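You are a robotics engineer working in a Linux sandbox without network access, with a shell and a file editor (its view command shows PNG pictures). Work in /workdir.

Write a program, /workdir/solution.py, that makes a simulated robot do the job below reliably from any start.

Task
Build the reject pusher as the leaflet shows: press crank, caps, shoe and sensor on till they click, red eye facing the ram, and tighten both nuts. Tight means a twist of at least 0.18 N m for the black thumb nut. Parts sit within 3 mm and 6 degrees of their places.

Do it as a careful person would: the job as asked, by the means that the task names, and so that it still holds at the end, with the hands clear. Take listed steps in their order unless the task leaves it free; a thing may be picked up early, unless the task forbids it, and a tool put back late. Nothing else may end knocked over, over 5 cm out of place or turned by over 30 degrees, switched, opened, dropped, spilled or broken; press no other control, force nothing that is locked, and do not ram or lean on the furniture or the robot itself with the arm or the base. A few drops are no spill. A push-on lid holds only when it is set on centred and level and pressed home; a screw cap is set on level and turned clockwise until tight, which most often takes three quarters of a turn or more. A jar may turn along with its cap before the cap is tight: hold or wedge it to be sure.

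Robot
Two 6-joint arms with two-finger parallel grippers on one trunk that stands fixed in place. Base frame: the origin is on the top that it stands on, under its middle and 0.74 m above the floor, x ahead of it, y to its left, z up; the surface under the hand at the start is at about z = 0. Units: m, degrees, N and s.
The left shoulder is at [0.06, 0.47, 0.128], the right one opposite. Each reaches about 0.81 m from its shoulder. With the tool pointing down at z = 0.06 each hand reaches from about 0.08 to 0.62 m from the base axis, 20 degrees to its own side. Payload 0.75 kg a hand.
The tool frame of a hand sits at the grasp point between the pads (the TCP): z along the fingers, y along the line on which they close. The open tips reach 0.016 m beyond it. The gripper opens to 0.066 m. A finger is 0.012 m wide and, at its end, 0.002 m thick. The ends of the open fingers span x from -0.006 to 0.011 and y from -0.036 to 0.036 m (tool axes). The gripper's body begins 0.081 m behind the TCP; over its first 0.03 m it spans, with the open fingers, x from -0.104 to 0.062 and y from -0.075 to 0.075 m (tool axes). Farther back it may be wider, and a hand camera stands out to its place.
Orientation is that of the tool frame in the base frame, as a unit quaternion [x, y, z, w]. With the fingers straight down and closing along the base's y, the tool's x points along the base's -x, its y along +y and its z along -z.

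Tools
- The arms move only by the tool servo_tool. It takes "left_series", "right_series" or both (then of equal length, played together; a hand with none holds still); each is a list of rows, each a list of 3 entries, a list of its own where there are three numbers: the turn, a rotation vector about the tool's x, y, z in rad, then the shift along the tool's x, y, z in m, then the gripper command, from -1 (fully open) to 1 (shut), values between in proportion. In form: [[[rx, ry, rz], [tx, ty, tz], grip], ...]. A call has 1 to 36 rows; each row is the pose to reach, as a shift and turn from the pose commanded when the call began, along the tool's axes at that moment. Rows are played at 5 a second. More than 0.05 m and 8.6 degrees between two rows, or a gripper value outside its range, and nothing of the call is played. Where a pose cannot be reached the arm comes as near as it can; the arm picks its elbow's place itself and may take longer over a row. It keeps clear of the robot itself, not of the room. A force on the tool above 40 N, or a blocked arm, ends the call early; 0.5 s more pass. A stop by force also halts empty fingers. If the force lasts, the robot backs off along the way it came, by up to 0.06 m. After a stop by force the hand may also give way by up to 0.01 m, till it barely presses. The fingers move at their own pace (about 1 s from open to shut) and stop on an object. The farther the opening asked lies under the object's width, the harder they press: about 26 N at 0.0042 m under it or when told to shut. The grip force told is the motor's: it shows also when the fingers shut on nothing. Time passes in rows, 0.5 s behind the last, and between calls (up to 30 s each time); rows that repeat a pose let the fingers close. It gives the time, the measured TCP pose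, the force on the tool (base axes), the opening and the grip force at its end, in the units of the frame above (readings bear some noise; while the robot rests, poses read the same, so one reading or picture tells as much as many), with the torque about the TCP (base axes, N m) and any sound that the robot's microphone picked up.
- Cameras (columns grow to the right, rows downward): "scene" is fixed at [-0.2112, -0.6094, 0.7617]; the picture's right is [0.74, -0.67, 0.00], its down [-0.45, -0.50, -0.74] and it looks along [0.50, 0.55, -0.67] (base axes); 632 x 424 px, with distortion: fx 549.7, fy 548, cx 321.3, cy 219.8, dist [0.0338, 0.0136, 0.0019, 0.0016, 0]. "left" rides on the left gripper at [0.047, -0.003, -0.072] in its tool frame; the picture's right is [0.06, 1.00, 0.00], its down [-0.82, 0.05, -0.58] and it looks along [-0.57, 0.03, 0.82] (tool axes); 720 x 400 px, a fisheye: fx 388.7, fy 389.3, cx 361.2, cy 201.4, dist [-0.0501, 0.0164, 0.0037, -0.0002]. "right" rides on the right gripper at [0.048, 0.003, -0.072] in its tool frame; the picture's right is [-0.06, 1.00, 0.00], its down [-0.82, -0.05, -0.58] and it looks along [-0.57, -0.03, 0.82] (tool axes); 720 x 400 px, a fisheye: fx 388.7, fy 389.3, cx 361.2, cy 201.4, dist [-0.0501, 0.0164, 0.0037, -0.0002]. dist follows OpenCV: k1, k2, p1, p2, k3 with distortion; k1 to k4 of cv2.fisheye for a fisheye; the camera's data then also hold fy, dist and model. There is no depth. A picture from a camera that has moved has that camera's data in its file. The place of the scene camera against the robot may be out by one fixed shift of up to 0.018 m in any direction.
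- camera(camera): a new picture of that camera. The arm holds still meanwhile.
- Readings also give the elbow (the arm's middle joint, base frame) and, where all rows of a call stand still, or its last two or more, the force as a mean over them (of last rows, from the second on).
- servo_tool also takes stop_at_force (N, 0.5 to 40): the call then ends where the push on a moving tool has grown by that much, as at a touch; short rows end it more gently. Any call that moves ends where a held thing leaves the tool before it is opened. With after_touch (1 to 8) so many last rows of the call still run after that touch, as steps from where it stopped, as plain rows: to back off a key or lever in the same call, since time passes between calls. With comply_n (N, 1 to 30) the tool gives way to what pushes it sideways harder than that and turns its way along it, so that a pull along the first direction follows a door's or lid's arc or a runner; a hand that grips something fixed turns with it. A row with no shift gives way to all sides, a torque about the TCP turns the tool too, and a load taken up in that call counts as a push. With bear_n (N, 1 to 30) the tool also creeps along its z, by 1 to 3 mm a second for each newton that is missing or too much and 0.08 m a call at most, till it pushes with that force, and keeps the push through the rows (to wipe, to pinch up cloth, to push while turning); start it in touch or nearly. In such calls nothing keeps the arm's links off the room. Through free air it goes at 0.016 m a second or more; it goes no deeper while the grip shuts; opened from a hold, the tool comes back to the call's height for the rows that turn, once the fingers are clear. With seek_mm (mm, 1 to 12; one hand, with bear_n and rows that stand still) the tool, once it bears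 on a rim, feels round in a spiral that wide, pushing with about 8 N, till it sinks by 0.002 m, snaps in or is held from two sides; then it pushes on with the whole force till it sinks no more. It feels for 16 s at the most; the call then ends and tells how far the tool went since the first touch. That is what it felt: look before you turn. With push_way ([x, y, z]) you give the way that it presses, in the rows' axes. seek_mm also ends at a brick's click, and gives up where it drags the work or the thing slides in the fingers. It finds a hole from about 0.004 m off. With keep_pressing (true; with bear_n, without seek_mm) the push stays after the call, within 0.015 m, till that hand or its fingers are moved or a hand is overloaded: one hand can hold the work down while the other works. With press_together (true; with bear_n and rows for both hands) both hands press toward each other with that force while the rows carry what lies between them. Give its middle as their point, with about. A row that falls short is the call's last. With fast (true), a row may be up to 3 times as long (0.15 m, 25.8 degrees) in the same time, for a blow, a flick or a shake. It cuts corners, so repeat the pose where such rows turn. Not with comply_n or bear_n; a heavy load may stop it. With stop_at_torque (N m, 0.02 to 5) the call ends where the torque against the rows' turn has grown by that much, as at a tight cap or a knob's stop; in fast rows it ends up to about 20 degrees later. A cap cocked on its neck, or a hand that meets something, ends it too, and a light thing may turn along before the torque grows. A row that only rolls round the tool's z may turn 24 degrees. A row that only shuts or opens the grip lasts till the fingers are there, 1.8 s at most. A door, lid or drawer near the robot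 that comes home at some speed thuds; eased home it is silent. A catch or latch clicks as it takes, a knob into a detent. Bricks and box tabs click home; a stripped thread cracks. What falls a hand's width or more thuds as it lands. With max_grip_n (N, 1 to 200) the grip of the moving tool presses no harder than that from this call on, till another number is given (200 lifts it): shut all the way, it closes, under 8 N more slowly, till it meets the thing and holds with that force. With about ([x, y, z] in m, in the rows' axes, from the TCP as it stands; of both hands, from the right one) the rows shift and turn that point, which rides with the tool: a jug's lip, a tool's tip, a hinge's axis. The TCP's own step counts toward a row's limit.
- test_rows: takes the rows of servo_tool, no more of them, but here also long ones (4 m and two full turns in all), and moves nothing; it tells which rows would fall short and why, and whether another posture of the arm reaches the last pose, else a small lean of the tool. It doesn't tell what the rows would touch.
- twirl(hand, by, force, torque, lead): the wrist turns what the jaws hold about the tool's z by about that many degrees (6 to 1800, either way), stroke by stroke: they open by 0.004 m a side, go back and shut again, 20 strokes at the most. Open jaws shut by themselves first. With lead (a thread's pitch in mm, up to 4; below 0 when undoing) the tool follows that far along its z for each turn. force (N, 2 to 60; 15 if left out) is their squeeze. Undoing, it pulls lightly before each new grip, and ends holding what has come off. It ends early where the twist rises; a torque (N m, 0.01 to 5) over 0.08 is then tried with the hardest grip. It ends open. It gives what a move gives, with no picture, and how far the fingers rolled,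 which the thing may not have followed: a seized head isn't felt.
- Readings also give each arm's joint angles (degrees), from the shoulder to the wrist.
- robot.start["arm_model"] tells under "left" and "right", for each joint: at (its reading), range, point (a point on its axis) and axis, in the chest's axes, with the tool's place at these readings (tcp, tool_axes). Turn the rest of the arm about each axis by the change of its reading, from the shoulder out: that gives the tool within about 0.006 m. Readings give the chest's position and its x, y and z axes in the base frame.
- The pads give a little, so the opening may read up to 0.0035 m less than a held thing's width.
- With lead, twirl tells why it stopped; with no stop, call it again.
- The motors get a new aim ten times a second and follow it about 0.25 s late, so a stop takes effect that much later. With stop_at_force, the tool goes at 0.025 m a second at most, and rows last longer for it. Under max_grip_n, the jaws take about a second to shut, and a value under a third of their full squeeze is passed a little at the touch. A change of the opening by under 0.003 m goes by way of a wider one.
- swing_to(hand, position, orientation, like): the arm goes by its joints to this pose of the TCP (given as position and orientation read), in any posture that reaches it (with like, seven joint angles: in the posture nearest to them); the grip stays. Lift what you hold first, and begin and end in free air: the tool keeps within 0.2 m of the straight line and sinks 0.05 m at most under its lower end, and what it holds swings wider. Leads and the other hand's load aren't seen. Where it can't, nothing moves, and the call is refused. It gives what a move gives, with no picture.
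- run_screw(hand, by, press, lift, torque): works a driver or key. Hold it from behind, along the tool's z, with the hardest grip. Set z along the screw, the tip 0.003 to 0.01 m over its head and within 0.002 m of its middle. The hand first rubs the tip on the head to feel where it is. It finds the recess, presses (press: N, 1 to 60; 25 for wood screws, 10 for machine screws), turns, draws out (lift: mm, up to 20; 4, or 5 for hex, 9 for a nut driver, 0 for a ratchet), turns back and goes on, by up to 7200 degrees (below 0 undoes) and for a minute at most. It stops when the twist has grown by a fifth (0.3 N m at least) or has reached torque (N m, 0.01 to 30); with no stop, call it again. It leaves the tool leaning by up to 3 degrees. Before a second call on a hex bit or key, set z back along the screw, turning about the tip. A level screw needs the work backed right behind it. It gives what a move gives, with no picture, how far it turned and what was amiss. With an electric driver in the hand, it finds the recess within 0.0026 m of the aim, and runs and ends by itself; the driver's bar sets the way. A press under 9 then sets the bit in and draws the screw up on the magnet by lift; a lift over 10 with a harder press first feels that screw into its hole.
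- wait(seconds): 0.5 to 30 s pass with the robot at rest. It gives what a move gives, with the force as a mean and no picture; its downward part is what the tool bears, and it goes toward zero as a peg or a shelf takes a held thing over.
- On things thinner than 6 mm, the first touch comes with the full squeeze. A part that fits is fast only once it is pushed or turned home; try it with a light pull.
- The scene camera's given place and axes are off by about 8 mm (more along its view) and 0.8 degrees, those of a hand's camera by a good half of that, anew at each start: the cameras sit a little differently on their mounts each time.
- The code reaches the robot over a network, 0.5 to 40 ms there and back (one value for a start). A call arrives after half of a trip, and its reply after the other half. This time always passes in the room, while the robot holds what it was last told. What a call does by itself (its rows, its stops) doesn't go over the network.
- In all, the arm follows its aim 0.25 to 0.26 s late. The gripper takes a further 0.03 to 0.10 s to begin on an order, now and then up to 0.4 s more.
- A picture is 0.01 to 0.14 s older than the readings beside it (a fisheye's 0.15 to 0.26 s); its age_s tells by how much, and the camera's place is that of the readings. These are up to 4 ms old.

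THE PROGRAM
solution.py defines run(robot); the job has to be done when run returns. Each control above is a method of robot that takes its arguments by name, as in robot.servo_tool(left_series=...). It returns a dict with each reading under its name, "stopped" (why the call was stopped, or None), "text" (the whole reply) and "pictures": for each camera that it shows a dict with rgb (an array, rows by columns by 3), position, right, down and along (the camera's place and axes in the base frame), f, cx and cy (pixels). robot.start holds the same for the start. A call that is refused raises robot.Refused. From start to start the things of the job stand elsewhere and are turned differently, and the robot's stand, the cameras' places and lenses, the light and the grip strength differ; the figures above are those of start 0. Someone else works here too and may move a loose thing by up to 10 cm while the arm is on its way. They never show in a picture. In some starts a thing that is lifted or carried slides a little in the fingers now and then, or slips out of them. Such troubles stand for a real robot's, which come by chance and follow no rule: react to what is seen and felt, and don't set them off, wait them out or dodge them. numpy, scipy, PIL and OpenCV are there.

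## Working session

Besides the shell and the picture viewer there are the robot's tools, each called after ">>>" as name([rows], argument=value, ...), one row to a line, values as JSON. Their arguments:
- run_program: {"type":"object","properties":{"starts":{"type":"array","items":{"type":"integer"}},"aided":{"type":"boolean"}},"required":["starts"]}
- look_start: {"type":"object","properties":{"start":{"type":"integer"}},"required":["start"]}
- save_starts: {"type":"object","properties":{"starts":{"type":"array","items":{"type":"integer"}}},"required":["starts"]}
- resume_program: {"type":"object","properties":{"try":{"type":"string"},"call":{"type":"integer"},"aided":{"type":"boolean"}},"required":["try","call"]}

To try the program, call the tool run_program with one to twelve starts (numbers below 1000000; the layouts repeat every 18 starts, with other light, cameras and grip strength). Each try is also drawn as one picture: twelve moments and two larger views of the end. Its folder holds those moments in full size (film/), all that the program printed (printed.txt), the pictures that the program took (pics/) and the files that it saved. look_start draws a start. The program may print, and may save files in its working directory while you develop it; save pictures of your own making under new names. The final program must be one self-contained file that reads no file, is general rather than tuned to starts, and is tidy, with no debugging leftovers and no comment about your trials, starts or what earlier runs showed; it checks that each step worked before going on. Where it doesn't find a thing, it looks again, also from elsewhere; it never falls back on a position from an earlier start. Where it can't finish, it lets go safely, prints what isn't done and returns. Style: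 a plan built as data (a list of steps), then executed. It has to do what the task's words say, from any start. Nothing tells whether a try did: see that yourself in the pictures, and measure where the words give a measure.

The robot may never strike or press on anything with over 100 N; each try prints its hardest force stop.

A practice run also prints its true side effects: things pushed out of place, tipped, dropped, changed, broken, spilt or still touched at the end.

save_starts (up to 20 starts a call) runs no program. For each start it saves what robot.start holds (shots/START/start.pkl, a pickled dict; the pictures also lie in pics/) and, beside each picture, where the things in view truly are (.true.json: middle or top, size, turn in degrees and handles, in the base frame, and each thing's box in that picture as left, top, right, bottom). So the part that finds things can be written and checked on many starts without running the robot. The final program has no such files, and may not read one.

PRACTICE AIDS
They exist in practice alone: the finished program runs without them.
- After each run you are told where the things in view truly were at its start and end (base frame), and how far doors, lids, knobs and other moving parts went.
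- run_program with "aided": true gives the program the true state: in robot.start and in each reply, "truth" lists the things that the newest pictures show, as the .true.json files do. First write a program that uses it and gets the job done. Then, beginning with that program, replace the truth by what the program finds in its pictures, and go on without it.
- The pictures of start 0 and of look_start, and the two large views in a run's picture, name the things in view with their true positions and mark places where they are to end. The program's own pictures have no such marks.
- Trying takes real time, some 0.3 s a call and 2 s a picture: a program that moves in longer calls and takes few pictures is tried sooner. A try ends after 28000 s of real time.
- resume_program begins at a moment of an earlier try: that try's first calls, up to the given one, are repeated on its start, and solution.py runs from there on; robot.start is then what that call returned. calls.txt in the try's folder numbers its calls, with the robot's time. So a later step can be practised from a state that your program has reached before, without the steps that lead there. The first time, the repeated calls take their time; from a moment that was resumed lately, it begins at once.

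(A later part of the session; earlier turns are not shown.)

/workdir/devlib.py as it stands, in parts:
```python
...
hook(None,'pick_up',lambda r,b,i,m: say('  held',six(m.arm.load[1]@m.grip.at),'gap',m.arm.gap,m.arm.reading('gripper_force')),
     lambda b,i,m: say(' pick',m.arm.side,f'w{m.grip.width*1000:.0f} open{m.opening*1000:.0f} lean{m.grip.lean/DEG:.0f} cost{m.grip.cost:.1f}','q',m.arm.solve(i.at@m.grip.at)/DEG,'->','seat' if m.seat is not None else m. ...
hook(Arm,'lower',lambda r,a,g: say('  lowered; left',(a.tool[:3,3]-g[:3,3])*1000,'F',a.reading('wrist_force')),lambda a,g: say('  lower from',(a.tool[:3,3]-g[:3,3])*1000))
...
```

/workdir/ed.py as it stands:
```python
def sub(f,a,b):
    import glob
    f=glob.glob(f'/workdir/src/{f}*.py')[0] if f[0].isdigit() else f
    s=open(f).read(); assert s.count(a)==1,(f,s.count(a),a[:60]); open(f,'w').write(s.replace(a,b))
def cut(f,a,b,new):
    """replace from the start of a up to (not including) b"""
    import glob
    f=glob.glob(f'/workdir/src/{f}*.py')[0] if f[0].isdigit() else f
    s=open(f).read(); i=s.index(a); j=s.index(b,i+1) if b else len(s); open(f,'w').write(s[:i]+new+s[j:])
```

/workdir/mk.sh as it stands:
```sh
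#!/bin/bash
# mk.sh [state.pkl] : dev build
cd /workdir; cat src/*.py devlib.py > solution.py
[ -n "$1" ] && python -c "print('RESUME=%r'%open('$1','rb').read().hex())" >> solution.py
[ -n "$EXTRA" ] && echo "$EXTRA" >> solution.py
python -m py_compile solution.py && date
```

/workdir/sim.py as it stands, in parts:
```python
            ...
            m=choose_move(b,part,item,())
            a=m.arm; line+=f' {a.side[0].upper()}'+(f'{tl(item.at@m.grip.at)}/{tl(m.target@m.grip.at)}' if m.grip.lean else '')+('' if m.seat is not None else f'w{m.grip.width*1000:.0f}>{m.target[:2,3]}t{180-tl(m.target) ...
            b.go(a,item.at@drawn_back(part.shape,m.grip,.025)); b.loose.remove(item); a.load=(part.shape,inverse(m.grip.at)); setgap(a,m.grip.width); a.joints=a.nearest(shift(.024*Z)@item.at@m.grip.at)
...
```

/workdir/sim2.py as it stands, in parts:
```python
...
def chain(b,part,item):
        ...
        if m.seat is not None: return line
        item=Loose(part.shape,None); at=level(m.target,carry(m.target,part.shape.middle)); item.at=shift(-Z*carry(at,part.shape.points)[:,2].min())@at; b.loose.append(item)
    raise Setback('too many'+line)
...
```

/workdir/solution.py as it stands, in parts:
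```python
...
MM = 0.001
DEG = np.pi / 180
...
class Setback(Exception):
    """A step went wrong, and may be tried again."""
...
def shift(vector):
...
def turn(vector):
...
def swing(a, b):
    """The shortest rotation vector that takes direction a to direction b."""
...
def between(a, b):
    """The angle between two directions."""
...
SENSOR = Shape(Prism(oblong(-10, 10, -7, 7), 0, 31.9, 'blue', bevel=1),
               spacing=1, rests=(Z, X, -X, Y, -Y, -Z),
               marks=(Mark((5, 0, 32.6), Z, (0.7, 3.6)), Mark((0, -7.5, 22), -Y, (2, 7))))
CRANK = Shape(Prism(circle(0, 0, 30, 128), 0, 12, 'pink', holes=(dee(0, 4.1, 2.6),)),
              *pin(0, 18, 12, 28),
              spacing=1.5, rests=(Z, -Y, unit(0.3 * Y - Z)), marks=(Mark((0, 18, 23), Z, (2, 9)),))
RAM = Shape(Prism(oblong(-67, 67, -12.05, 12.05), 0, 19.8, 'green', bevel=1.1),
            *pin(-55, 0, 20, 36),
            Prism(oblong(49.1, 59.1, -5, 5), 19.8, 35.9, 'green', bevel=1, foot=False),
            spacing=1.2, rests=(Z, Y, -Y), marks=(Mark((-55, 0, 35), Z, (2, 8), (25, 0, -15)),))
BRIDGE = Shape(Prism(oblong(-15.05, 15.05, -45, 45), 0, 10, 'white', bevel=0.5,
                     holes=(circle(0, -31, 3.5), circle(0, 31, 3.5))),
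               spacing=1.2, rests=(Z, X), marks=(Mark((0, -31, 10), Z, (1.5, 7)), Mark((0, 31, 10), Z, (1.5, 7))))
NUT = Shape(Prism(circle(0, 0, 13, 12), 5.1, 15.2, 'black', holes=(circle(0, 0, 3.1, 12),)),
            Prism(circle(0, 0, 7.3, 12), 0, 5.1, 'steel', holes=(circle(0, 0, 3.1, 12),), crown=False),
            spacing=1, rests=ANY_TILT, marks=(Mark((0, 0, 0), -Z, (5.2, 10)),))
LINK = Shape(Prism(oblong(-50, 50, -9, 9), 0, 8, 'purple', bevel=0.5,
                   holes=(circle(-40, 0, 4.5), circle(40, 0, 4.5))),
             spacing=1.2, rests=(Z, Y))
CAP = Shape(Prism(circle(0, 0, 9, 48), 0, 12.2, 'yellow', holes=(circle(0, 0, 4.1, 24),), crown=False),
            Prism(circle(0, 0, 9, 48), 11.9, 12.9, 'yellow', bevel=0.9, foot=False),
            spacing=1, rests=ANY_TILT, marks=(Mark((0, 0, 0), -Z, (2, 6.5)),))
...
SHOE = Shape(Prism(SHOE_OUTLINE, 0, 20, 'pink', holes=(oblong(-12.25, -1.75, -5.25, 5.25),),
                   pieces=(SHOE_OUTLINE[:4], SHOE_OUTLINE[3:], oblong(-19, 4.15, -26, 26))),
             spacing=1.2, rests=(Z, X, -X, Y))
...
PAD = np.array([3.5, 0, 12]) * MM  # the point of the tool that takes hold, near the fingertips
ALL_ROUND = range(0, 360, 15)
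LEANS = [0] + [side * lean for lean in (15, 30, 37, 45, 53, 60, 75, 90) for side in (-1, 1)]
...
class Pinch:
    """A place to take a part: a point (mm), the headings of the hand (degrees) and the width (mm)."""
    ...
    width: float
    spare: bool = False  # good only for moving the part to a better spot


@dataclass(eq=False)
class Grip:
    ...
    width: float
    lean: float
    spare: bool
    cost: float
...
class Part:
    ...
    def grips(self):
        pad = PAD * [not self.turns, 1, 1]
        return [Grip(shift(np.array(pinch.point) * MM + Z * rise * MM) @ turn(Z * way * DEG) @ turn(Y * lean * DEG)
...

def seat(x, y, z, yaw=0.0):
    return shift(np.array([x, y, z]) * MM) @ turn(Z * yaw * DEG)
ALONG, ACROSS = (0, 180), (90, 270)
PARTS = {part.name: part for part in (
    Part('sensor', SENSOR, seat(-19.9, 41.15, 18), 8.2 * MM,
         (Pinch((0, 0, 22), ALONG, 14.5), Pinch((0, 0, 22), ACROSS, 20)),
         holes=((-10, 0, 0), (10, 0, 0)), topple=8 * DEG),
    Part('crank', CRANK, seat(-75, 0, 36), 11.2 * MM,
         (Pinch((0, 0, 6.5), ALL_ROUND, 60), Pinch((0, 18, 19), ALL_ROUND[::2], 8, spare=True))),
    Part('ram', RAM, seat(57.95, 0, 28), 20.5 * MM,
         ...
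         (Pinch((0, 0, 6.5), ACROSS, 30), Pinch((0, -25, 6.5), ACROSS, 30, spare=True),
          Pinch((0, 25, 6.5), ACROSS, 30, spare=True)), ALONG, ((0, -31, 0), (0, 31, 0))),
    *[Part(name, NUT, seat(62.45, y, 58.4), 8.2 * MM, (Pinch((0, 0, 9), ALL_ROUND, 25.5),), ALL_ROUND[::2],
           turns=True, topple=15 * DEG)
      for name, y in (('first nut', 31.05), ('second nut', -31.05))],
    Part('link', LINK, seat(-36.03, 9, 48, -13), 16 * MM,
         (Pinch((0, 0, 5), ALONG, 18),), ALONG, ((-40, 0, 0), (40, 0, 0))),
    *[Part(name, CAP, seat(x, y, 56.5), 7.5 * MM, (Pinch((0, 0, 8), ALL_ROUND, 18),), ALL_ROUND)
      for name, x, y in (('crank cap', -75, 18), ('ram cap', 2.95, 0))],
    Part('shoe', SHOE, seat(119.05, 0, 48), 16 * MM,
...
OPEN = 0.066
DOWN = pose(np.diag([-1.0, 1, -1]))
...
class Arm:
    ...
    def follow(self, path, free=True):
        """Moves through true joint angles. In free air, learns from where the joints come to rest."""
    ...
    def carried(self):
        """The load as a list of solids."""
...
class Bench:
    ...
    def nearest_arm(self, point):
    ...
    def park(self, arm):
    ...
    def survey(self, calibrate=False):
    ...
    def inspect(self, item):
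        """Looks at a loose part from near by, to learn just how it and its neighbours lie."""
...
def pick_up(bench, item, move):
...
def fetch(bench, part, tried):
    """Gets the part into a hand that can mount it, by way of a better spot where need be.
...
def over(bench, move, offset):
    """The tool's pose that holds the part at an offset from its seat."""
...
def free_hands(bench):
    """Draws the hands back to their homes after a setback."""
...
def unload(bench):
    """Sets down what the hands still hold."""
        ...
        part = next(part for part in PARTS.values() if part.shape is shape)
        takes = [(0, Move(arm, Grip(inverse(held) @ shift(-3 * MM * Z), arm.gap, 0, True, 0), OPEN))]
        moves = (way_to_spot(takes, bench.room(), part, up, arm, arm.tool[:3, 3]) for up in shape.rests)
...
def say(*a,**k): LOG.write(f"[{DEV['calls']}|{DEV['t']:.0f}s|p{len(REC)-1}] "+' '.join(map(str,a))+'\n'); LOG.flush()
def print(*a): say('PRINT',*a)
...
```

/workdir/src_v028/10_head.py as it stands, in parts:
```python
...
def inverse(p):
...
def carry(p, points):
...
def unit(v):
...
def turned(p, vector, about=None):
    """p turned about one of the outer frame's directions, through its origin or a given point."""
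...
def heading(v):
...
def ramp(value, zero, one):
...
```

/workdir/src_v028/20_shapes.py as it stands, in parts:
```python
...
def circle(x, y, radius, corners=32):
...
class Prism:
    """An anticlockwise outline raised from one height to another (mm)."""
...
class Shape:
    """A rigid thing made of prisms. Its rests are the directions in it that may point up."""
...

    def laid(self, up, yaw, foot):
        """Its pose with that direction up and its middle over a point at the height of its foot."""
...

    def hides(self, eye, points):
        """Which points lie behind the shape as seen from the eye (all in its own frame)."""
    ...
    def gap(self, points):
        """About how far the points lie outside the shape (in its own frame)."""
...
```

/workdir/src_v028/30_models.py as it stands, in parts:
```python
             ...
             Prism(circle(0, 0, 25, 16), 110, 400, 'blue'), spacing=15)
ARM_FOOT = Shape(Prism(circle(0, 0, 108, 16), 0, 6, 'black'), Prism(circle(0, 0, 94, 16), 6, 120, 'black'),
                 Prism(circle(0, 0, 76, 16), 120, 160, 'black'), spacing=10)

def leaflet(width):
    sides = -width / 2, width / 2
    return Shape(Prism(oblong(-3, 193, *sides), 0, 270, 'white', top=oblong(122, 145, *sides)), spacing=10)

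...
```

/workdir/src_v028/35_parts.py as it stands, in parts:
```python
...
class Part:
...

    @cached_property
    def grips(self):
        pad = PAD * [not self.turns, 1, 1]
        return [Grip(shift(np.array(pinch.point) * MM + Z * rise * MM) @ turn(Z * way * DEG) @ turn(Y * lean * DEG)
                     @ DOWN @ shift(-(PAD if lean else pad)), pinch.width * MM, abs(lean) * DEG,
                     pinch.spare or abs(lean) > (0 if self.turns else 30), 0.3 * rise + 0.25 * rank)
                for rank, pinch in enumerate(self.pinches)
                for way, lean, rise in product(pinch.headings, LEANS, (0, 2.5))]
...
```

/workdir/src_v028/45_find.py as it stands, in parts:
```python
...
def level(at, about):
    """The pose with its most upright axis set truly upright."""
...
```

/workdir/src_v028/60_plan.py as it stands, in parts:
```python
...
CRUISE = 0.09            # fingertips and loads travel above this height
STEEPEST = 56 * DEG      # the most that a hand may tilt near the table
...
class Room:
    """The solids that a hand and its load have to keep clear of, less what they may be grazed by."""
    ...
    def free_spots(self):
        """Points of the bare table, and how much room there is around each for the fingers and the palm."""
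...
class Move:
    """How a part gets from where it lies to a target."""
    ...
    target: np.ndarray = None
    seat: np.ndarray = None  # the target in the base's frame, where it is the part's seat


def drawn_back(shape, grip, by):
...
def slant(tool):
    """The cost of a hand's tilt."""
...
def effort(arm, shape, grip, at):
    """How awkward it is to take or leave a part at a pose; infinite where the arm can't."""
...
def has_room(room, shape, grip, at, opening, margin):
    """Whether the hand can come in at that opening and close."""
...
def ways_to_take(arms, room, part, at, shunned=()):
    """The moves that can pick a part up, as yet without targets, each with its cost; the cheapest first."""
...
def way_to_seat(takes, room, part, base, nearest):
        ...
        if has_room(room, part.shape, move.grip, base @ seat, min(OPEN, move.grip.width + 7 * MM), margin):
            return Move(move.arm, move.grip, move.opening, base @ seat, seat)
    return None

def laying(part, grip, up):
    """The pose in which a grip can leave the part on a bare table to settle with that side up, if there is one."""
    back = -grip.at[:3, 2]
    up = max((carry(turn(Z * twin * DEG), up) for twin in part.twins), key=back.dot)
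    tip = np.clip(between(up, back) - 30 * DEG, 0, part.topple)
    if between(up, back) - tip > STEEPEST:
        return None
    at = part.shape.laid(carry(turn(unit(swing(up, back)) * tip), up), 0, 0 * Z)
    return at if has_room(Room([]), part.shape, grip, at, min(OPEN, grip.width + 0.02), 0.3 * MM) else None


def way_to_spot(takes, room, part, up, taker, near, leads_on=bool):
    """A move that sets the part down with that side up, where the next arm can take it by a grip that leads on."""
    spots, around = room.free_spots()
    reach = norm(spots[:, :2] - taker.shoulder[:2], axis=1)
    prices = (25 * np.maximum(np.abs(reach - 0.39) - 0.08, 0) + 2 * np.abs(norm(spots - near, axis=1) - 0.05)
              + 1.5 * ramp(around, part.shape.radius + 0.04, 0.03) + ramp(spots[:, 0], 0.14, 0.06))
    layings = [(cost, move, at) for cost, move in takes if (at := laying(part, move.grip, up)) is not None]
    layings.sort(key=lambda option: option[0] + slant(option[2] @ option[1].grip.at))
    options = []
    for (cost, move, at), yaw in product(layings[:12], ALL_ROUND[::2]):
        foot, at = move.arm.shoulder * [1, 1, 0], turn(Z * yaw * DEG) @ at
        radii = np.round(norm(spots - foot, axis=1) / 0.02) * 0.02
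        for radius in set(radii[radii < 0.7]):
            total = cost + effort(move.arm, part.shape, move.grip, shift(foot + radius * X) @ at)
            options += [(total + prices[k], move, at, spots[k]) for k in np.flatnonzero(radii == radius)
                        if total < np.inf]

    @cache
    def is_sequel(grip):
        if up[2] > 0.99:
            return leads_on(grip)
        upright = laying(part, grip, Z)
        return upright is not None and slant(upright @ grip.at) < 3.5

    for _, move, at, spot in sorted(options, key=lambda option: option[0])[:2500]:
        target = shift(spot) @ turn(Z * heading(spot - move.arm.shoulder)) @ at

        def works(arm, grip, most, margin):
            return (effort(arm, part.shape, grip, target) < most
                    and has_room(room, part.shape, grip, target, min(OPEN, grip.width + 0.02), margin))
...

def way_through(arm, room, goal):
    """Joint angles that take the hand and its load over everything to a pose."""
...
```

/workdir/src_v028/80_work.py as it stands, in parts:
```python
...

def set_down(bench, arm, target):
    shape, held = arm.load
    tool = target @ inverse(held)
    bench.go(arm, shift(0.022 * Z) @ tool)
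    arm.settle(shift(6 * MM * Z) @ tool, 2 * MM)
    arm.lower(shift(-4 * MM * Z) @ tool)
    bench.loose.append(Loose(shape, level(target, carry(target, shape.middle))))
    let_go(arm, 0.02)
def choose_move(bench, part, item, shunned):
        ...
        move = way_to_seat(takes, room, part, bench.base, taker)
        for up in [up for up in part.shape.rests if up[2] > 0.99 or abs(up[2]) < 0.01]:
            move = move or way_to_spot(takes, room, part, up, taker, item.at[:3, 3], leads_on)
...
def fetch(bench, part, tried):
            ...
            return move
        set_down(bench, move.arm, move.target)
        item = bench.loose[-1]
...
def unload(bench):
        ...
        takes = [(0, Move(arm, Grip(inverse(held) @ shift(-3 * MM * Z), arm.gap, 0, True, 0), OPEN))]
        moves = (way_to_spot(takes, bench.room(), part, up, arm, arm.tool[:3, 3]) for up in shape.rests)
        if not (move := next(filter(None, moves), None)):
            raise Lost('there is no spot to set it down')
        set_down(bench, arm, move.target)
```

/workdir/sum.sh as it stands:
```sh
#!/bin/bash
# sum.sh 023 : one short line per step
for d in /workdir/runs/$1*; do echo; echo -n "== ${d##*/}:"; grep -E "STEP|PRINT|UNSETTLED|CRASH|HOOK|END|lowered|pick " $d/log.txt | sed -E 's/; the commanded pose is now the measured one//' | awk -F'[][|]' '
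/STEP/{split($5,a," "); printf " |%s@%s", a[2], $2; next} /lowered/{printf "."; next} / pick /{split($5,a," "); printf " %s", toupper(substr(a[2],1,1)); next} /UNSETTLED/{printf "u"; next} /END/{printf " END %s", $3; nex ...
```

```bash
cd /workdir && python - <<'E'
from ed import *
sub('35','''    spare: bool = False  # good only for moving the part to a better spot
''','''    spare: bool = False     # good only for moving the part to a better spot
    top: tuple = (0, 0, 1)  # the side that the hand comes from
''')
cut('35','''        pad = PAD * [not self.turns, 1, 1]''','''def seat(''','''        grips = []
        for rank, pinch in enumerate(self.pinches):
            at = shift(np.array(pinch.point) * MM) @ turn(swing(Z + 1e-9 * X, pinch.top))
            for way, lean, short in product(pinch.headings, LEANS, (0, 2.5)):
                pad = PAD * [bool(lean) or not self.turns, 1, 1] + Z * short * MM
                grips.append(Grip(at @ turn(Z * way * DEG) @ turn(Y * lean * DEG) @ DOWN @ shift(-pad),
                                  pinch.width * MM, pinch.spare or abs(lean) > (0 if self.turns else 30),
                                  0.3 * short + 0.25 * rank))
        return grips


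''')
sub('35','''    lean: float
''','')
sub('35','''         (Pinch((0, 0, 22), ALONG, 14.5), Pinch((0, 0, 22), ACROSS, 20)),
''','''         (Pinch((0, 0, 22), ALONG, 14.5), Pinch((0, 0, 22), ACROSS, 20),
          Pinch((0, 0, 12), ALONG, 14.5, True, -Z), Pinch((0, 0, 12), ACROSS, 20, True, -Z)),
''')
sub('35','''Pinch((0, 18, 19), ALL_ROUND[::2], 8, spare=True))),''','''Pinch((0, 18, 19), ALL_ROUND[::2], 8, spare=True),
          Pinch((0, 0, 5.5), ALL_ROUND[::2], 60, True, -Z))),''')
sub('35','''Pinch((0, 25, 6.5), ACROSS, 30, spare=True)), ALONG, ((0, -31, 0), (0, 31, 0))),''','''Pinch((0, 25, 6.5), ACROSS, 30, spare=True), Pinch((8, 0, 5), ACROSS, 10, True, X),
          Pinch((-8, 0, 5), ACROSS, 10, True, -X)), ALONG, ((0, -31, 0), (0, 31, 0)), topple=55 * DEG),''')
sub('35','''8.2 * MM, (Pinch((0, 0, 9), ALL_ROUND, 25.5),), ALL_ROUND[::2],
''','''8.2 * MM,
           (Pinch((0, 0, 9), ALL_ROUND, 25.5), Pinch((0, 0, 7.5), ALL_ROUND[::2], 25.5, True, -Z)), ALL_ROUND[::2],
''')
sub('35','''         (Pinch((0, 0, 5), ALONG, 18),), ALONG, ((-40, 0, 0), (40, 0, 0))),''','''         (Pinch((0, 0, 5), ALONG, 18), Pinch((0, 5, 4), ALONG, 8, True, Y), Pinch((0, -5, 4), ALONG, 8, True, -Y)),
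         ALONG, ((-40, 0, 0), (40, 0, 0)), topple=55 * DEG),''')
sub('35','''7.5 * MM, (Pinch((0, 0, 8), ALL_ROUND, 18),), ALL_ROUND)''','''7.5 * MM,
           (Pinch((0, 0, 8), ALL_ROUND, 18), Pinch((0, 0, 5), ALL_ROUND[::2], 18, True, -Z)), ALL_ROUND)''')
sub('80','arm.gap, 0, True, 0), OPEN))]','arm.gap, True, 0), OPEN))]')
sub('devlib.py','lean{m.grip.lean/DEG:.0f}','lean{between(m.grip.at[:3,2],-Z)/DEG:.0f}')
sub('sim.py','if m.grip.lean else','if m.grip.at[2,2]>-.99 else')
E
grep -n "\.lean" src/*.py *.py | grep -v solution.py | cut -c1-100
export OMP_NUM_THREADS=1 OPENBLAS_NUM_THREADS=1; L=$(grep ^ERR v/d.txt | awk '{printf "%s,",$2}'); echo $L > v/errs; (timeout 500 python sim2.py d "[$L][::2]" > v/d1.txt 2>&1 &  timeout 500 python sim2.py d "[$L][1::2]" > v/d2.txt 2>&1; wait); cat v/d1.txt v/d2.txt | sed -E 's/ base.*leaf-?[0-9]+//' | cut -c1-110
```

```text
ERR 0 L15 link at [295 226  17] tilt 90 r339 too many L0 L30 L0 L30 L0 L30 70s
ok 6 L8 second nut at [ 230 -212   16] tilt 180 r309  R37 R37 R0 8s
ERR 9 L7 ram cap at [ 191 -313   14] tilt 180 r205 no hand can get at it 21s
ok 16 L9 second nut at [ 203 -422    8] tilt 180 r151  R37 L37 L0 7s
ok 19 L10 first nut at [ 294 -325   16] tilt 180 r276  R37 R37 R0 6s
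ERR 23 L0 link at [182 162   9] tilt 90 r331 too many L0 L0 L0 L0 L0 L0 80s
ok 26 L15 first nut at [ 184 -160    8] tilt 180 r334  R37 R37 R0 7s
ok 34 L1 sensor at [238 348  24] tilt 180 r216  L45 L37 L0 4s
ERR 36 L6 crank at [260 482   9] tilt 163 r201 no hand can get at it 1s
ok 39 L17 second nut at [ 205 -250   16] tilt 180 r263  R37 R37 R0 7s
ERR 42 L1 crank cap at [ 189 -219   14] tilt 180 r282 no hand can get at it 46s
ERR 47 L1 crank cap at [137 -55   6] tilt 180 r422 no hand can get at it 44s
ERR 52 L17 link at [298 281  17] tilt 90 r304 too many L0 L30 L30 L30 L30 L30 39s
ERR 57 L1 link at [260 240  17] tilt 90 r305 too many L0 L0 L0 L0 L0 L0 66s
ok 67 L14 first nut at [ 307 -230   16] tilt 180 r344  R37 R37 R0 6s
ERR 70 L11 bridge at [ 307 -278   23] tilt 90 r313 too many R0 R0 R30 R0 R30 R0 60s
ok 3 L14 sensor at [297 377  16] tilt 180 r255  L45 L37 L0 4s
ERR 8 L12 bridge at [ 147 -380   15] tilt 90 r126 too many R30 L0 L30 L0 L30 L0 59s
ERR 11 L2 crank at [275 489   9] tilt 163 r216 no hand can get at it 1s
ERR 18 L16 bridge at [ 225 -136   15] tilt 90 r373 too many R0 L0 L0 L30 L0 L30 60s
ERR 22 L13 bridge at [  62 -217   15] tilt 90 r253 too many R0 R30 R0 R30 R0 R30 42s
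ERR 25 L9 crank at [394 256   9] tilt 163 r397 no hand can get at it 53s
ok 33 L15 first nut at [  59 -287    8] tilt 180 r183  R37 R37 R0 6s
ERR 35 L1 bridge at [363  44  15] tilt 90 r523 too many L0 R0 R30 R0 R30 R0 50s
ERR 37 L2 crank cap at [105  -8   6] tilt 180 r464 no hand can get at it 32s
ERR 40 L10 crank cap at [ 372 -204    6] tilt 180 r410 no hand can get at it 30s
ERR 43 L9 link at [232 189   9] tilt 90 r330 too many L0 L0 L0 L0 L0 L0 53s
ERR 49 L0 bridge at [140 -49  15] tilt 90 r428 too many R0 L30 R0 L30 R0 L30 57s
ERR 55 L17 ram cap at [ 307 -152   14] tilt 180 r402 no hand can get at it 38s
ok 65 L3 sensor at [198 221  24] tilt 180 r284  L45 L37 L0 4s
ok 69 L0 second nut at [ 318 -445    8] tilt 180 r259  R37 R37 R0 6s
```

```bash
cd /workdir && python - <<'E'
from ed import *
sub('35','''    @cached_property
    def grips(self):''','''    @cached_property
    def stands(self):
        """The sides that may be up when it is set down, the most upright first."""
        return sorted((up for up in self.shape.rests if not 0.01 < abs(up[2]) < 0.95), key=lambda up: -up[2])

    @cached_property
    def grips(self):''')
sub('60','''    seat: np.ndarray = None  # the target in the base's frame, where it is the part's seat
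''','''    seat: np.ndarray = None  # the target in the base's frame, where it is the part's seat
    rest: np.ndarray = None  # how the part settles from a target on the table
''')
cut('60','def laying(','def way_through(','''def laying(part, grip, up):
    """The pose in which a grip can leave the part on a bare table, and that in which it settles with that side up."""
    back = -grip.at[:3, 2]
    up = max((carry(turn(Z * twin * DEG), up) for twin in part.twins), key=back.dot)
    tip = np.clip(between(up, back) - 30 * DEG, 0, part.topple)
    if between(up, back) - tip > STEEPEST:
        return None
    at = part.shape.laid(carry(turn(unit(swing(up, back)) * tip), up), 0, 0 * Z)
    if not has_room(Room([]), part.shape, grip, at, min(OPEN, grip.width + 0.02), 0.3 * MM):
        return None
    return at, part.shape.stood(turned(at, swing(at[:3, :3] @ up, Z)), 0 * Z)


def way_to_spot(takes, room, part, up, taker, near, leads_on=bool):
    """A move that sets the part down with that side up, where the next arm can take it by a grip that leads on."""
    @cache
    def is_sequel(grip):
        if up[2] > 0.99:
            return leads_on(grip)
        ways = (laying(part, grip, better) for better in part.stands if better[2] > up[2] + 0.5)
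        return any(slant(at @ grip.at) < 3.5 for at, _ in filter(None, ways))

    def works(arm, grip, at, most, margin):
        return (effort(arm, part.shape, grip, at) < most
                and has_room(room, part.shape, grip, at, min(OPEN, grip.width + 0.02), margin))

    spots, around = room.free_spots()
    reach = norm(spots[:, :2] - taker.shoulder[:2], axis=1)
    prices = (25 * np.maximum(np.abs(reach - 0.39) - 0.08, 0) + 2 * np.abs(norm(spots - near, axis=1) - 0.05)
              + 1.5 * ramp(around, part.shape.radius + 0.04, 0.03) + ramp(spots[:, 0], 0.14, 0.06))
    layings = [(cost, move, *poses) for cost, move in takes if (poses := laying(part, move.grip, up))]
    layings.sort(key=lambda option: option[0] + slant(option[2] @ option[1].grip.at))
    options = []
    for (cost, move, at, rest), yaw in product(layings[:12], ALL_ROUND[::2]):
        foot, poses = move.arm.shoulder * [1, 1, 0], turn(Z * yaw * DEG) @ [at, rest]
        radii = np.round(norm(spots - foot, axis=1) / 0.02) * 0.02
        for radius in set(radii[radii < 0.7]):
            total = cost + effort(move.arm, part.shape, move.grip, shift(foot + radius * X) @ poses[0])
            options += [(total + prices[k], move, poses, spots[k]) for k in np.flatnonzero(radii == radius)
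                        if total < np.inf]
    for _, move, poses, spot in sorted(options, key=lambda option: option[0])[:2500]:
        target, rest = shift(spot) @ turn(Z * heading(spot - move.arm.shoulder)) @ poses
        if (room.gap(part.shape, shift(0.012 * Z) @ rest) > 0.011
                and works(move.arm, move.grip, target, np.inf, 0.3 * MM)
                and any(works(taker, grip, rest, 3.8, 1.5 * MM) for grip in filter(is_sequel, part.grips))):
            return replace(move, target=target, rest=rest)
    return None


''')
sub('60','return Move(move.arm, move.grip, move.opening, base @ seat, seat)','return replace(move, target=base @ seat, seat=seat)')
cut('20','    def laid(self','    def hides(','''    def stood(self, at, foot):
        """The pose shifted till the shape's middle is over a point, and its foot at that point's height."""
        return shift(foot - np.r_[carry(at, self.middle)[:2], carry(at, self.points)[:, 2].min()]) @ at

    def laid(self, up, yaw, foot):
        """Its pose on a point with that direction up."""
        return self.stood(turn(Z * yaw) @ turn(swing(up + 1e-9 * X, Z)), foot)

''')
sub('80','''def set_down(bench, arm, target):
    shape, held = arm.load
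    tool = target @ inverse(held)
''','''def set_down(bench, move):
    arm, (shape, held) = move.arm, move.arm.load
    tool = move.target @ inverse(held)
''')
sub('80','Loose(shape, level(target, carry(target, shape.middle)))','Loose(shape, move.rest)')
sub('80','for up in [up for up in part.shape.rests if up[2] > 0.99 or abs(up[2]) < 0.01]:','for up in part.stands:')
sub('80','set_down(bench, move.arm, move.target)','set_down(bench, move)')
sub('80','set_down(bench, arm, move.target)','set_down(bench, move)')
sub('80','arm.tool[:3, 3]) for up in shape.rests)','arm.tool[:3, 3]) for up in part.stands)')
for f in('sim.py','sim2.py'): sub(f,'at=level(m.target,carry(m.target,part.shape.middle))','at=m.rest')
E
export OMP_NUM_THREADS=1 OPENBLAS_NUM_THREADS=1; L=$(cat v/errs); (timeout 500 python sim2.py d "[$L][::2]" > v/d1.txt 2>&1 &  timeout 500 python sim2.py d "[$L][1::2]" > v/d2.txt 2>&1; wait); cat v/d1.txt v/d2.txt | sed -E 's/ base.*leaf-?[0-9]+//; s/ at \[.*\]//' | cut -c1-110 | sort -k4,5
```

```text
total 35 1
total 36 1
ok 103 L9 bridge tilt 90 r440  R0 L0 3s
ok 18 L16 bridge tilt 90 r373  R0 L0 3s
ok 22 L13 bridge tilt 90 r253  R0 R0 2s
ok 35 L1 bridge tilt 90 r523  L0 R0 3s
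ok 49 L0 bridge tilt 90 r428  L0 R0 3s
ok 70 L11 bridge tilt 90 r313  R0 R0 2s
ok 8 L12 bridge tilt 90 r126  R30 L0 3s
ok 90 L11 bridge tilt 90 r229  R0 R0 3s
ok 178 L10 crank cap tilt 180 r401  R0 L37 R37 L0 12s
ok 37 L2 crank cap tilt 180 r464  R37 L30 L0 8s
ok 40 L10 crank cap tilt 180 r410  R37 L30 L0 8s
ok 42 L1 crank cap tilt 180 r282  R30 L37 L0 9s
ok 47 L1 crank cap tilt 180 r422  R30 L37 L0 11s
ok 102 L7 crank tilt 163 r177  L13 L45 L33 L0 8s
ok 11 L2 crank tilt 163 r216  L2 L45 L33 L0 10s
ok 112 L3 crank tilt 163 r193  L45 L37 L0 4s
ok 132 L15 crank tilt 163 r264  L41 L30 L0 4s
ok 156 L17 crank tilt 163 r127  L45 L40 L0 4s
ok 167 L13 crank tilt 163 r461  L41 L15 L0 4s
ok 182 L14 crank tilt 163 r292  L45 L30 L0 4s
ok 25 L9 crank tilt 163 r397  L47 R37 R0 7s
ok 36 L6 crank tilt 163 r201  L8 L45 L37 L0 9s
ok 139 L7 first nut tilt 180 r430  R30 R37 R0 4s
ok 151 L13 first nut tilt 180 r215  R37 R37 R0 4s
ok 177 L12 first nut tilt 180 r418  L30 L37 L0 6s
ok 19 L10 first nut tilt 180 r276  R37 R37 R0 6s
ok 211 L2 first nut tilt 180 r513  R30 R40 R0 4s
ok 221 L6 first nut tilt 180 r477  R37 R33 R0 9s
ok 235 L12 first nut tilt 180 r293  R37 L33 L0 6s
ok 237 L14 first nut tilt 180 r336  R37 R30 R0 7s
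ok 243 L16 first nut tilt 180 r526  L37 L37 L0 4s
ok 26 L15 first nut tilt 180 r334  R37 R33 R0 6s
ok 33 L15 first nut tilt 180 r183  R37 R33 R0 5s
ok 67 L14 first nut tilt 180 r344  R37 R30 R0 8s
ok 78 L13 first nut tilt 180 r334  R37 R37 R0 6s
ok 0 L15 link tilt 90 r339  L0 L0 2s
ok 105 L5 link tilt 90 r340  L0 L0 2s
ok 123 L0 link tilt 90 r301  L0 L0 2s
ok 131 L8 link tilt 90 r331  L0 L0 2s
ok 200 L0 link tilt 90 r312  L0 L0 2s
ok 225 L15 link tilt 90 r338  L0 L0 3s
ok 226 L16 link tilt 90 r352  L0 R0 2s
ok 23 L0 link tilt 90 r331  L0 L0 3s
ok 240 L15 link tilt 90 r408  L15 L0 2s
ok 43 L9 link tilt 90 r330  L0 L0 3s
ok 52 L17 link tilt 90 r304  L0 L0 2s
ok 57 L1 link tilt 90 r305  L0 L0 2s
ok 86 L17 link tilt 90 r383  L0 L0 2s
ok 117 L2 ram cap tilt 180 r219  R37 L30 L0 7s
ok 159 L15 ram cap tilt 180 r381  R37 R37 R0 5s
ok 223 L6 ram cap tilt 180 r173  R37 L30 L0 6s
ok 55 L17 ram cap tilt 180 r402  R37 L30 L0 10s
ok 9 L7 ram cap tilt 180 r205  R37 R37 R0 8s
ok 109 L9 second nut tilt 180 r161  R37 L30 L0 7s
ok 16 L9 second nut tilt 180 r151  R37 L30 L0 7s
ok 212 L0 second nut tilt 180 r261  R37 R33 R0 4s
ok 231 L3 second nut tilt 180 r320  R37 R37 R0 8s
ok 39 L17 second nut tilt 180 r263  R37 R37 R0 7s
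ok 6 L8 second nut tilt 180 r309  R37 R40 R0 6s
ok 69 L0 second nut tilt 180 r259  R37 R33 R0 6s
ok 113 L5 sensor tilt 180 r294  L30 L45 L0 4s
ok 127 L9 sensor tilt 180 r314  L45 L45 L0 4s
ok 149 L5 sensor tilt 90 r341  L0 R37 L0 3s
ok 150 L9 sensor tilt 90 r169  L15 L37 L0 2s
ok 162 L9 sensor tilt 180 r126  L45 L37 L0 2s
ok 164 L10 sensor tilt 90 r310  L0 L37 L0 3s
ok 195 L4 sensor tilt 90 r234  L0 R37 R0 3s
ok 242 L13 sensor tilt 90 r453  L0 L37 L0 3s
ok 3 L14 sensor tilt 180 r255  L45 L37 L0 3s
ok 34 L1 sensor tilt 180 r216  L45 L37 L0 3s
ok 65 L3 sensor tilt 180 r284  L45 L37 L0 3s
ERR 191 L1 shoe tilt 90 r142 no hand can get at it 0s
ERR 215 L15 shoe tilt 90 r180 no hand can get at it 0s
```

```bash
cd /workdir && cat stock.py; cat rec.py | head -40; cat st.py
```

```text
# offline take_stock on the recorded survey of a run
from rec import *
import dev
from truthlib import short,things
def bench_of(name,n=32):
    R=Run(name); s=int(name.split('start')[1]); b=Bench(Fake(pickle.load(open('shots/0/start.pkl','rb'))))
    st=pickle.load(open(sorted(glob.glob(R.dir+'/state_*.pkl'),key=lambda f:int(f.split('_')[-1][:-4]))[1],'rb'))
    for a,d in zip(b.arms,st['arms']): a.__dict__.update(d)
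    b.base=st['base']; b.leaflet=[(leaflet(w),at) for w,at in st['leaflet']]
    return R,b,[R.view(i) for i in range(n)],s
NAME={v:k for k,v in vars(dev).items() if isinstance(v,Shape)}
if __name__=='__main__':
  _id=dev.identify; C=[]
  def ident(shape,foot,*a):
      f=_id(shape,foot,*a); C.append((NAME[shape],f.score,carry(f.at,shape.middle),between(f.at[:3,2],Z)/DEG)); return f
  dev.identify=ident
  for d in sorted(sum([glob.glob('runs/'+p) for p in sys.argv[1].split(',')],[])):
    R,b,V,s=bench_of(d[5:]); C.clear(); t0=time.time(); b.take_stock(V); T=things(s%18)+things(s%18+18); line=f'{d[5:]} {time.time()-t0:.0f}s'
    def near(n,m): return min(((norm((t['centre']-m)[:2]),t) for k,t in T if k.startswith(n.lower())),key=lambda x:x[0])
    for it in b.loose:
        n=NAME[it.shape]; m=carry(it.at,it.shape.middle); e,t=near(n,m); sc=[c for c in C if np.allclose(c[2],m)][0]
        line+=f' | {n[:3]} {sc[1]:.2f}'+(f' ERR{e*1000:.0f}' if e>.012 else '')+(f' t{sc[3]:.0f}/{t["tilt"]}' if abs(sc[3]-t['tilt'])>8 else '')
    print(line,'| false:',[(c[0][:3],round(float(c[1]),2)) for c in C if near(c[0],c[2])[0]>.02 and c[1]>.35])
    if len(sys.argv)>2: [print(c[0],f'{c[1]:.2f}',c[2]*1000,f'{c[3]:.0f}') for c in C if c[0]==sys.argv[2]]
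from dev import *
import os
class Run(list):
    def __init__(s,name):
        s.dir=glob.glob(f'/workdir/runs/{name}')[0]; list.__init__(s,pickle.load(open(s.dir+'/log.pkl','rb')))
        s.files=sorted([f for f in glob.glob(s.dir+'/pics/*.png') if not os.path.basename(f).startswith('000')],key=lambda f:int(os.path.basename(f).split('_')[0]))
    def view(s,i):
        r=s[i]; f=s.files[len(s.files)-len(s)+i]
        v=View({**r['pic'],'rgb':cv2.imread(f)[:,:,::-1]},r['place'],r['gains']); v.block(hand(r['tool'],r['gap'])[:2]); return v
def solids(L): return [(globals()[n],at) for n,at in L]
def tile(v,items,centre,half,out=300,text='',gain=1.1,others=()):
    c=np.clip(v.project(centre),half,v.size-half) if centre is not None else v.size/2
    im=draw(v,items,out/2/half,(c[0]-half,c[1]-half,c[0]+half,c[1]+half),gain,others)[::-1,::-1].copy()
    cv2.putText(im,text,(2,12),0,.45,(0,0,255),1); return im
def show(R,idx,half=100,cols=4,out=300,fits=True):
    ims=[]
    for i in idx:
        r=R[i]; F=[(globals()[f[0]],f[1]) for f in r['fits']]; small=min(F,key=lambda f:f[0].radius) if F else None
        ims.append(tile(R.view(i),F if fits else [],carry(small[1],small[0].middle) if F else None,half,out,f"{i} {r['tag']} "+' '.join(f'{f[2]:.2f}' for f in r['fits'])))
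    return ims
if __name__=='__main__':
    R=Run(sys.argv[1])
    if len(sys.argv)==2: print([(i,r['tag']) for i,r in enumerate(R)])
    else:
        a=[eval(a) for a in sys.argv[3:]]; mont(show(R,eval(sys.argv[2]),*a),a[1] if len(a)>1 else 4,'/workdir/v/a.png')
# load a saved state as a bench
from rec import *
import dev
NAME={v:k for k,v in vars(dev).items() if isinstance(v,Shape)}
def load(run,n):
    b=Bench(Fake(pickle.load(open('shots/0/start.pkl','rb')))); st=pickle.load(open(f'runs/{run}/state_{n}.pkl','rb'))
    for a,d,rep in zip(b.arms,st['arms'],st['replies']): a.__dict__.update(d); a.reply=rep; a.shies=lambda *k:False
    b.stale=False; b.base,b.mounted,b.boards=st['base'],tuple(st['mounted']),[Loose(BOARD,at) for at in st['boards']]
    b.leaflet=[(leaflet(w),at) for w,at in st['leaflet']]; b.loose=[Loose(vars(dev)[n],at) for n,at in st['loose']]
    return b,st
def names(room,shape,at,lim=.012):
    out=[]
    for sh,into,_ in room.solids:
        g=Room([(sh,inverse(into))]).gap(shape,at)
        if g<lim: out.append((NAME.get(sh,'leaflet'),round(g*1000,1)))
    return out
```

```bash
cd /workdir && python - <<'E'
from ed import *
cut('30','ARM_FOOT = ','\n\ndef leaflet','''ARM_FOOT = Shape(Prism(circle(0, 0, 78, 16), 0, 160, 'black'), spacing=10)
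''')
E
export OMP_NUM_THREADS=1 OPENBLAS_NUM_THREADS=1; (timeout 500 python stock.py '028_start5*' > v/s1.txt 2>&1 & timeout 500 python stock.py '028_start6*' > v/s2.txt 2>&1; wait); cat v/s1.txt v/s2.txt | sed -E 's/028_start//; s/ \| (SEN|CRA|RAM|LIN|SHO) 0\.[6-9].//g' | cut -c1-200; python rec.py 026_start70 '[111,112,113]' 200 3
```

```text
54 14s | CRA 1.04 | BRI 1.00 | NUT 0.91 | NUT 0.89 | CAP 0.85 | CAP 0.81 | false: []
55 17s | BRI 0.84 | NUT 0.91 | NUT 0.66 t7/90 | CAP 0.84 | CAP 0.76 | false: []
56 66s | BRI 0.44 t23/0 | NUT 0.87 | NUT 0.87 | CAP 0.86 | CAP 0.40 t20/0 | false: []
57 22s | BRI 0.86 t21/0 | NUT 0.87 | NUT 0.71 | CAP 0.79 | CAP 0.72 | false: []
58 19s | CRA 1.06 | BRI 0.95 | NUT 0.85 | NUT 0.85 | CAP 0.84 | CAP 0.83 | false: []
60 18s | CRA 1.04 | BRI 1.08 | NUT 0.87 | NUT 0.85 | CAP 0.87 | CAP 0.72 | false: []
61 15s | SEN 1.01 | BRI 0.85 t11/0 | NUT 0.86 | NUT 0.81 | CAP 0.83 | CAP 0.82 | false: []
62 16s | SEN 1.02 | CRA 1.02 | BRI 0.84 | NUT 0.92 | NUT 0.82 | CAP 0.75 | CAP 0.73 | false: []
63 47s | SEN 1.07 | RAM 1.01 | BRI 0.98 | NUT 0.91 | NUT 0.90 | CAP 0.59 | CAP 0.44 | false: []
66 21s t166/14 | BRI 0.73 t10/0 | NUT 0.86 | NUT 0.84 | CAP 0.87 | CAP 0.77 | false: []
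```

View /workdir/v/a.png

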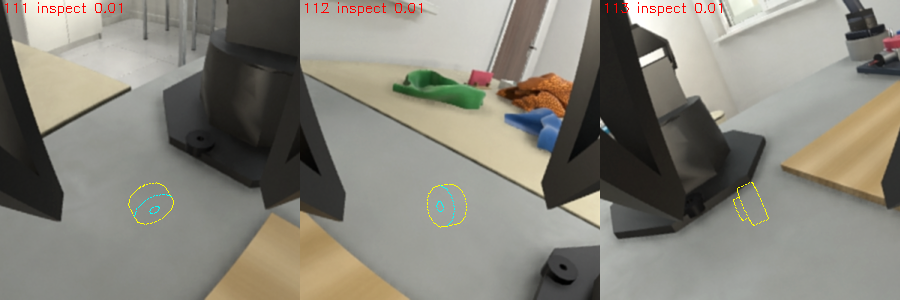

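```bash
cd /workdir && cat > sab.py <<'E'
# practice only: turn parts over / drop them before the real steps
_attempt=attempt
def flip(bench,part,item,ups):
    for up in ups:
        bench.inspect(item); room=bench.room(item)
        takes=ways_to_take(bench.arms,room,part,item.at)
        keep=part.stands
        if up is not ups[-1]: part.stands=[ups[-1]*[1,1,1]]
        try:
            src=inspect_source.replace("if better[2] > up[2] + 0.5",""); ns={}; exec(src,globals(),ns)
            move=ns['way_to_spot'](takes,room,part,up,bench.nearest_arm(item.at[:3,3]),item.at[:3,3])
        finally: part.stands=keep
        if not move: raise Setback('no flip')
        pick_up(bench,item,move); set_down(bench,move); item=bench.loose[-1]
def attempt(robot,bench,action,name):
    rng=DEV.setdefault('rng',np.random.default_rng(int(abs(sum(robot.start['left_position'])+sum(robot.start['right_position']))*1e4)))
    part=PARTS.get(name)
    if MODE=='flip' and name=='sensor':
        for p in PARTS.values():
            if p.name in('second nut','ram cap'): continue
            ups={SENSOR:[X,-Z],CRANK:[-Y,CRANK.rests[2]],RAM:[Y*rng.choice([-1,1])],BRIDGE:[X],NUT:[X,-Z],LINK:[Y],CAP:[X,-Z],SHOE:[SHOE.rests[rng.integers(1,4)]]}[p.shape]
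            say('SAB flip',p.name)
            try: flip(bench,p,next(i for i in bench.loose if i.shape is p.shape),ups)
            except (Setback,robot.Refused) as e:
                say('SAB failed',e)
                try: free_hands(bench); unload(bench)
                except (Setback,robot.Refused) as e: say('SAB failed again',e)
        bench.stale=True
    if MODE=='drop' and part and (part.shape in(SENSOR,CRANK) or rng.uniform()<.6):
        try:
            if bench.stale: bench.survey()
            move=fetch(bench,part,[]); arm=move.arm; bench.park(bench.arms[arm is bench.arms[0]])
            path=way_through(arm,bench.room(),over(bench,move,max(CRUISE-part.seat[2,3],part.entry+0.02)*Z))
            n=int(len(path)*rng.uniform(.2,.85)); arm.follow(path[:n]); say('SAB drop',name,arm.carried[0][1][:3,3]*1000)
            arm.grip=-1.; arm.follow(path[n:n+3]); arm.load=None; bench.stale=True
            free_hands(bench)
        except (Setback,robot.Refused) as e:
            say('SAB failed',e); bench.stale=True
            try: free_hands(bench)
            except (Setback,robot.Refused) as e: say('SAB failed again',e)
    return _attempt(robot,bench,action,name)
E
cat > mks.sh <<'E'
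#!/bin/bash
cd /workdir; ./mk.sh >/dev/null
python - <<P >> solution.py
s=open('src/60_plan.py').read(); print('inspect_source=%r'%s[s.index('def way_to_spot'):s.index('def way_through')]); print('MODE=%r'%'$1')
P
cat sab.py >> solution.py; python -m py_compile solution.py && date
E
chmod +x mks.sh; sed -i 's/STEP|PRINT|UNSETTLED/STEP|SAB|PRINT|UNSETTLED/' sum.sh; ./mks.sh flip
```

```text
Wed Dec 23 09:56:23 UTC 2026
```

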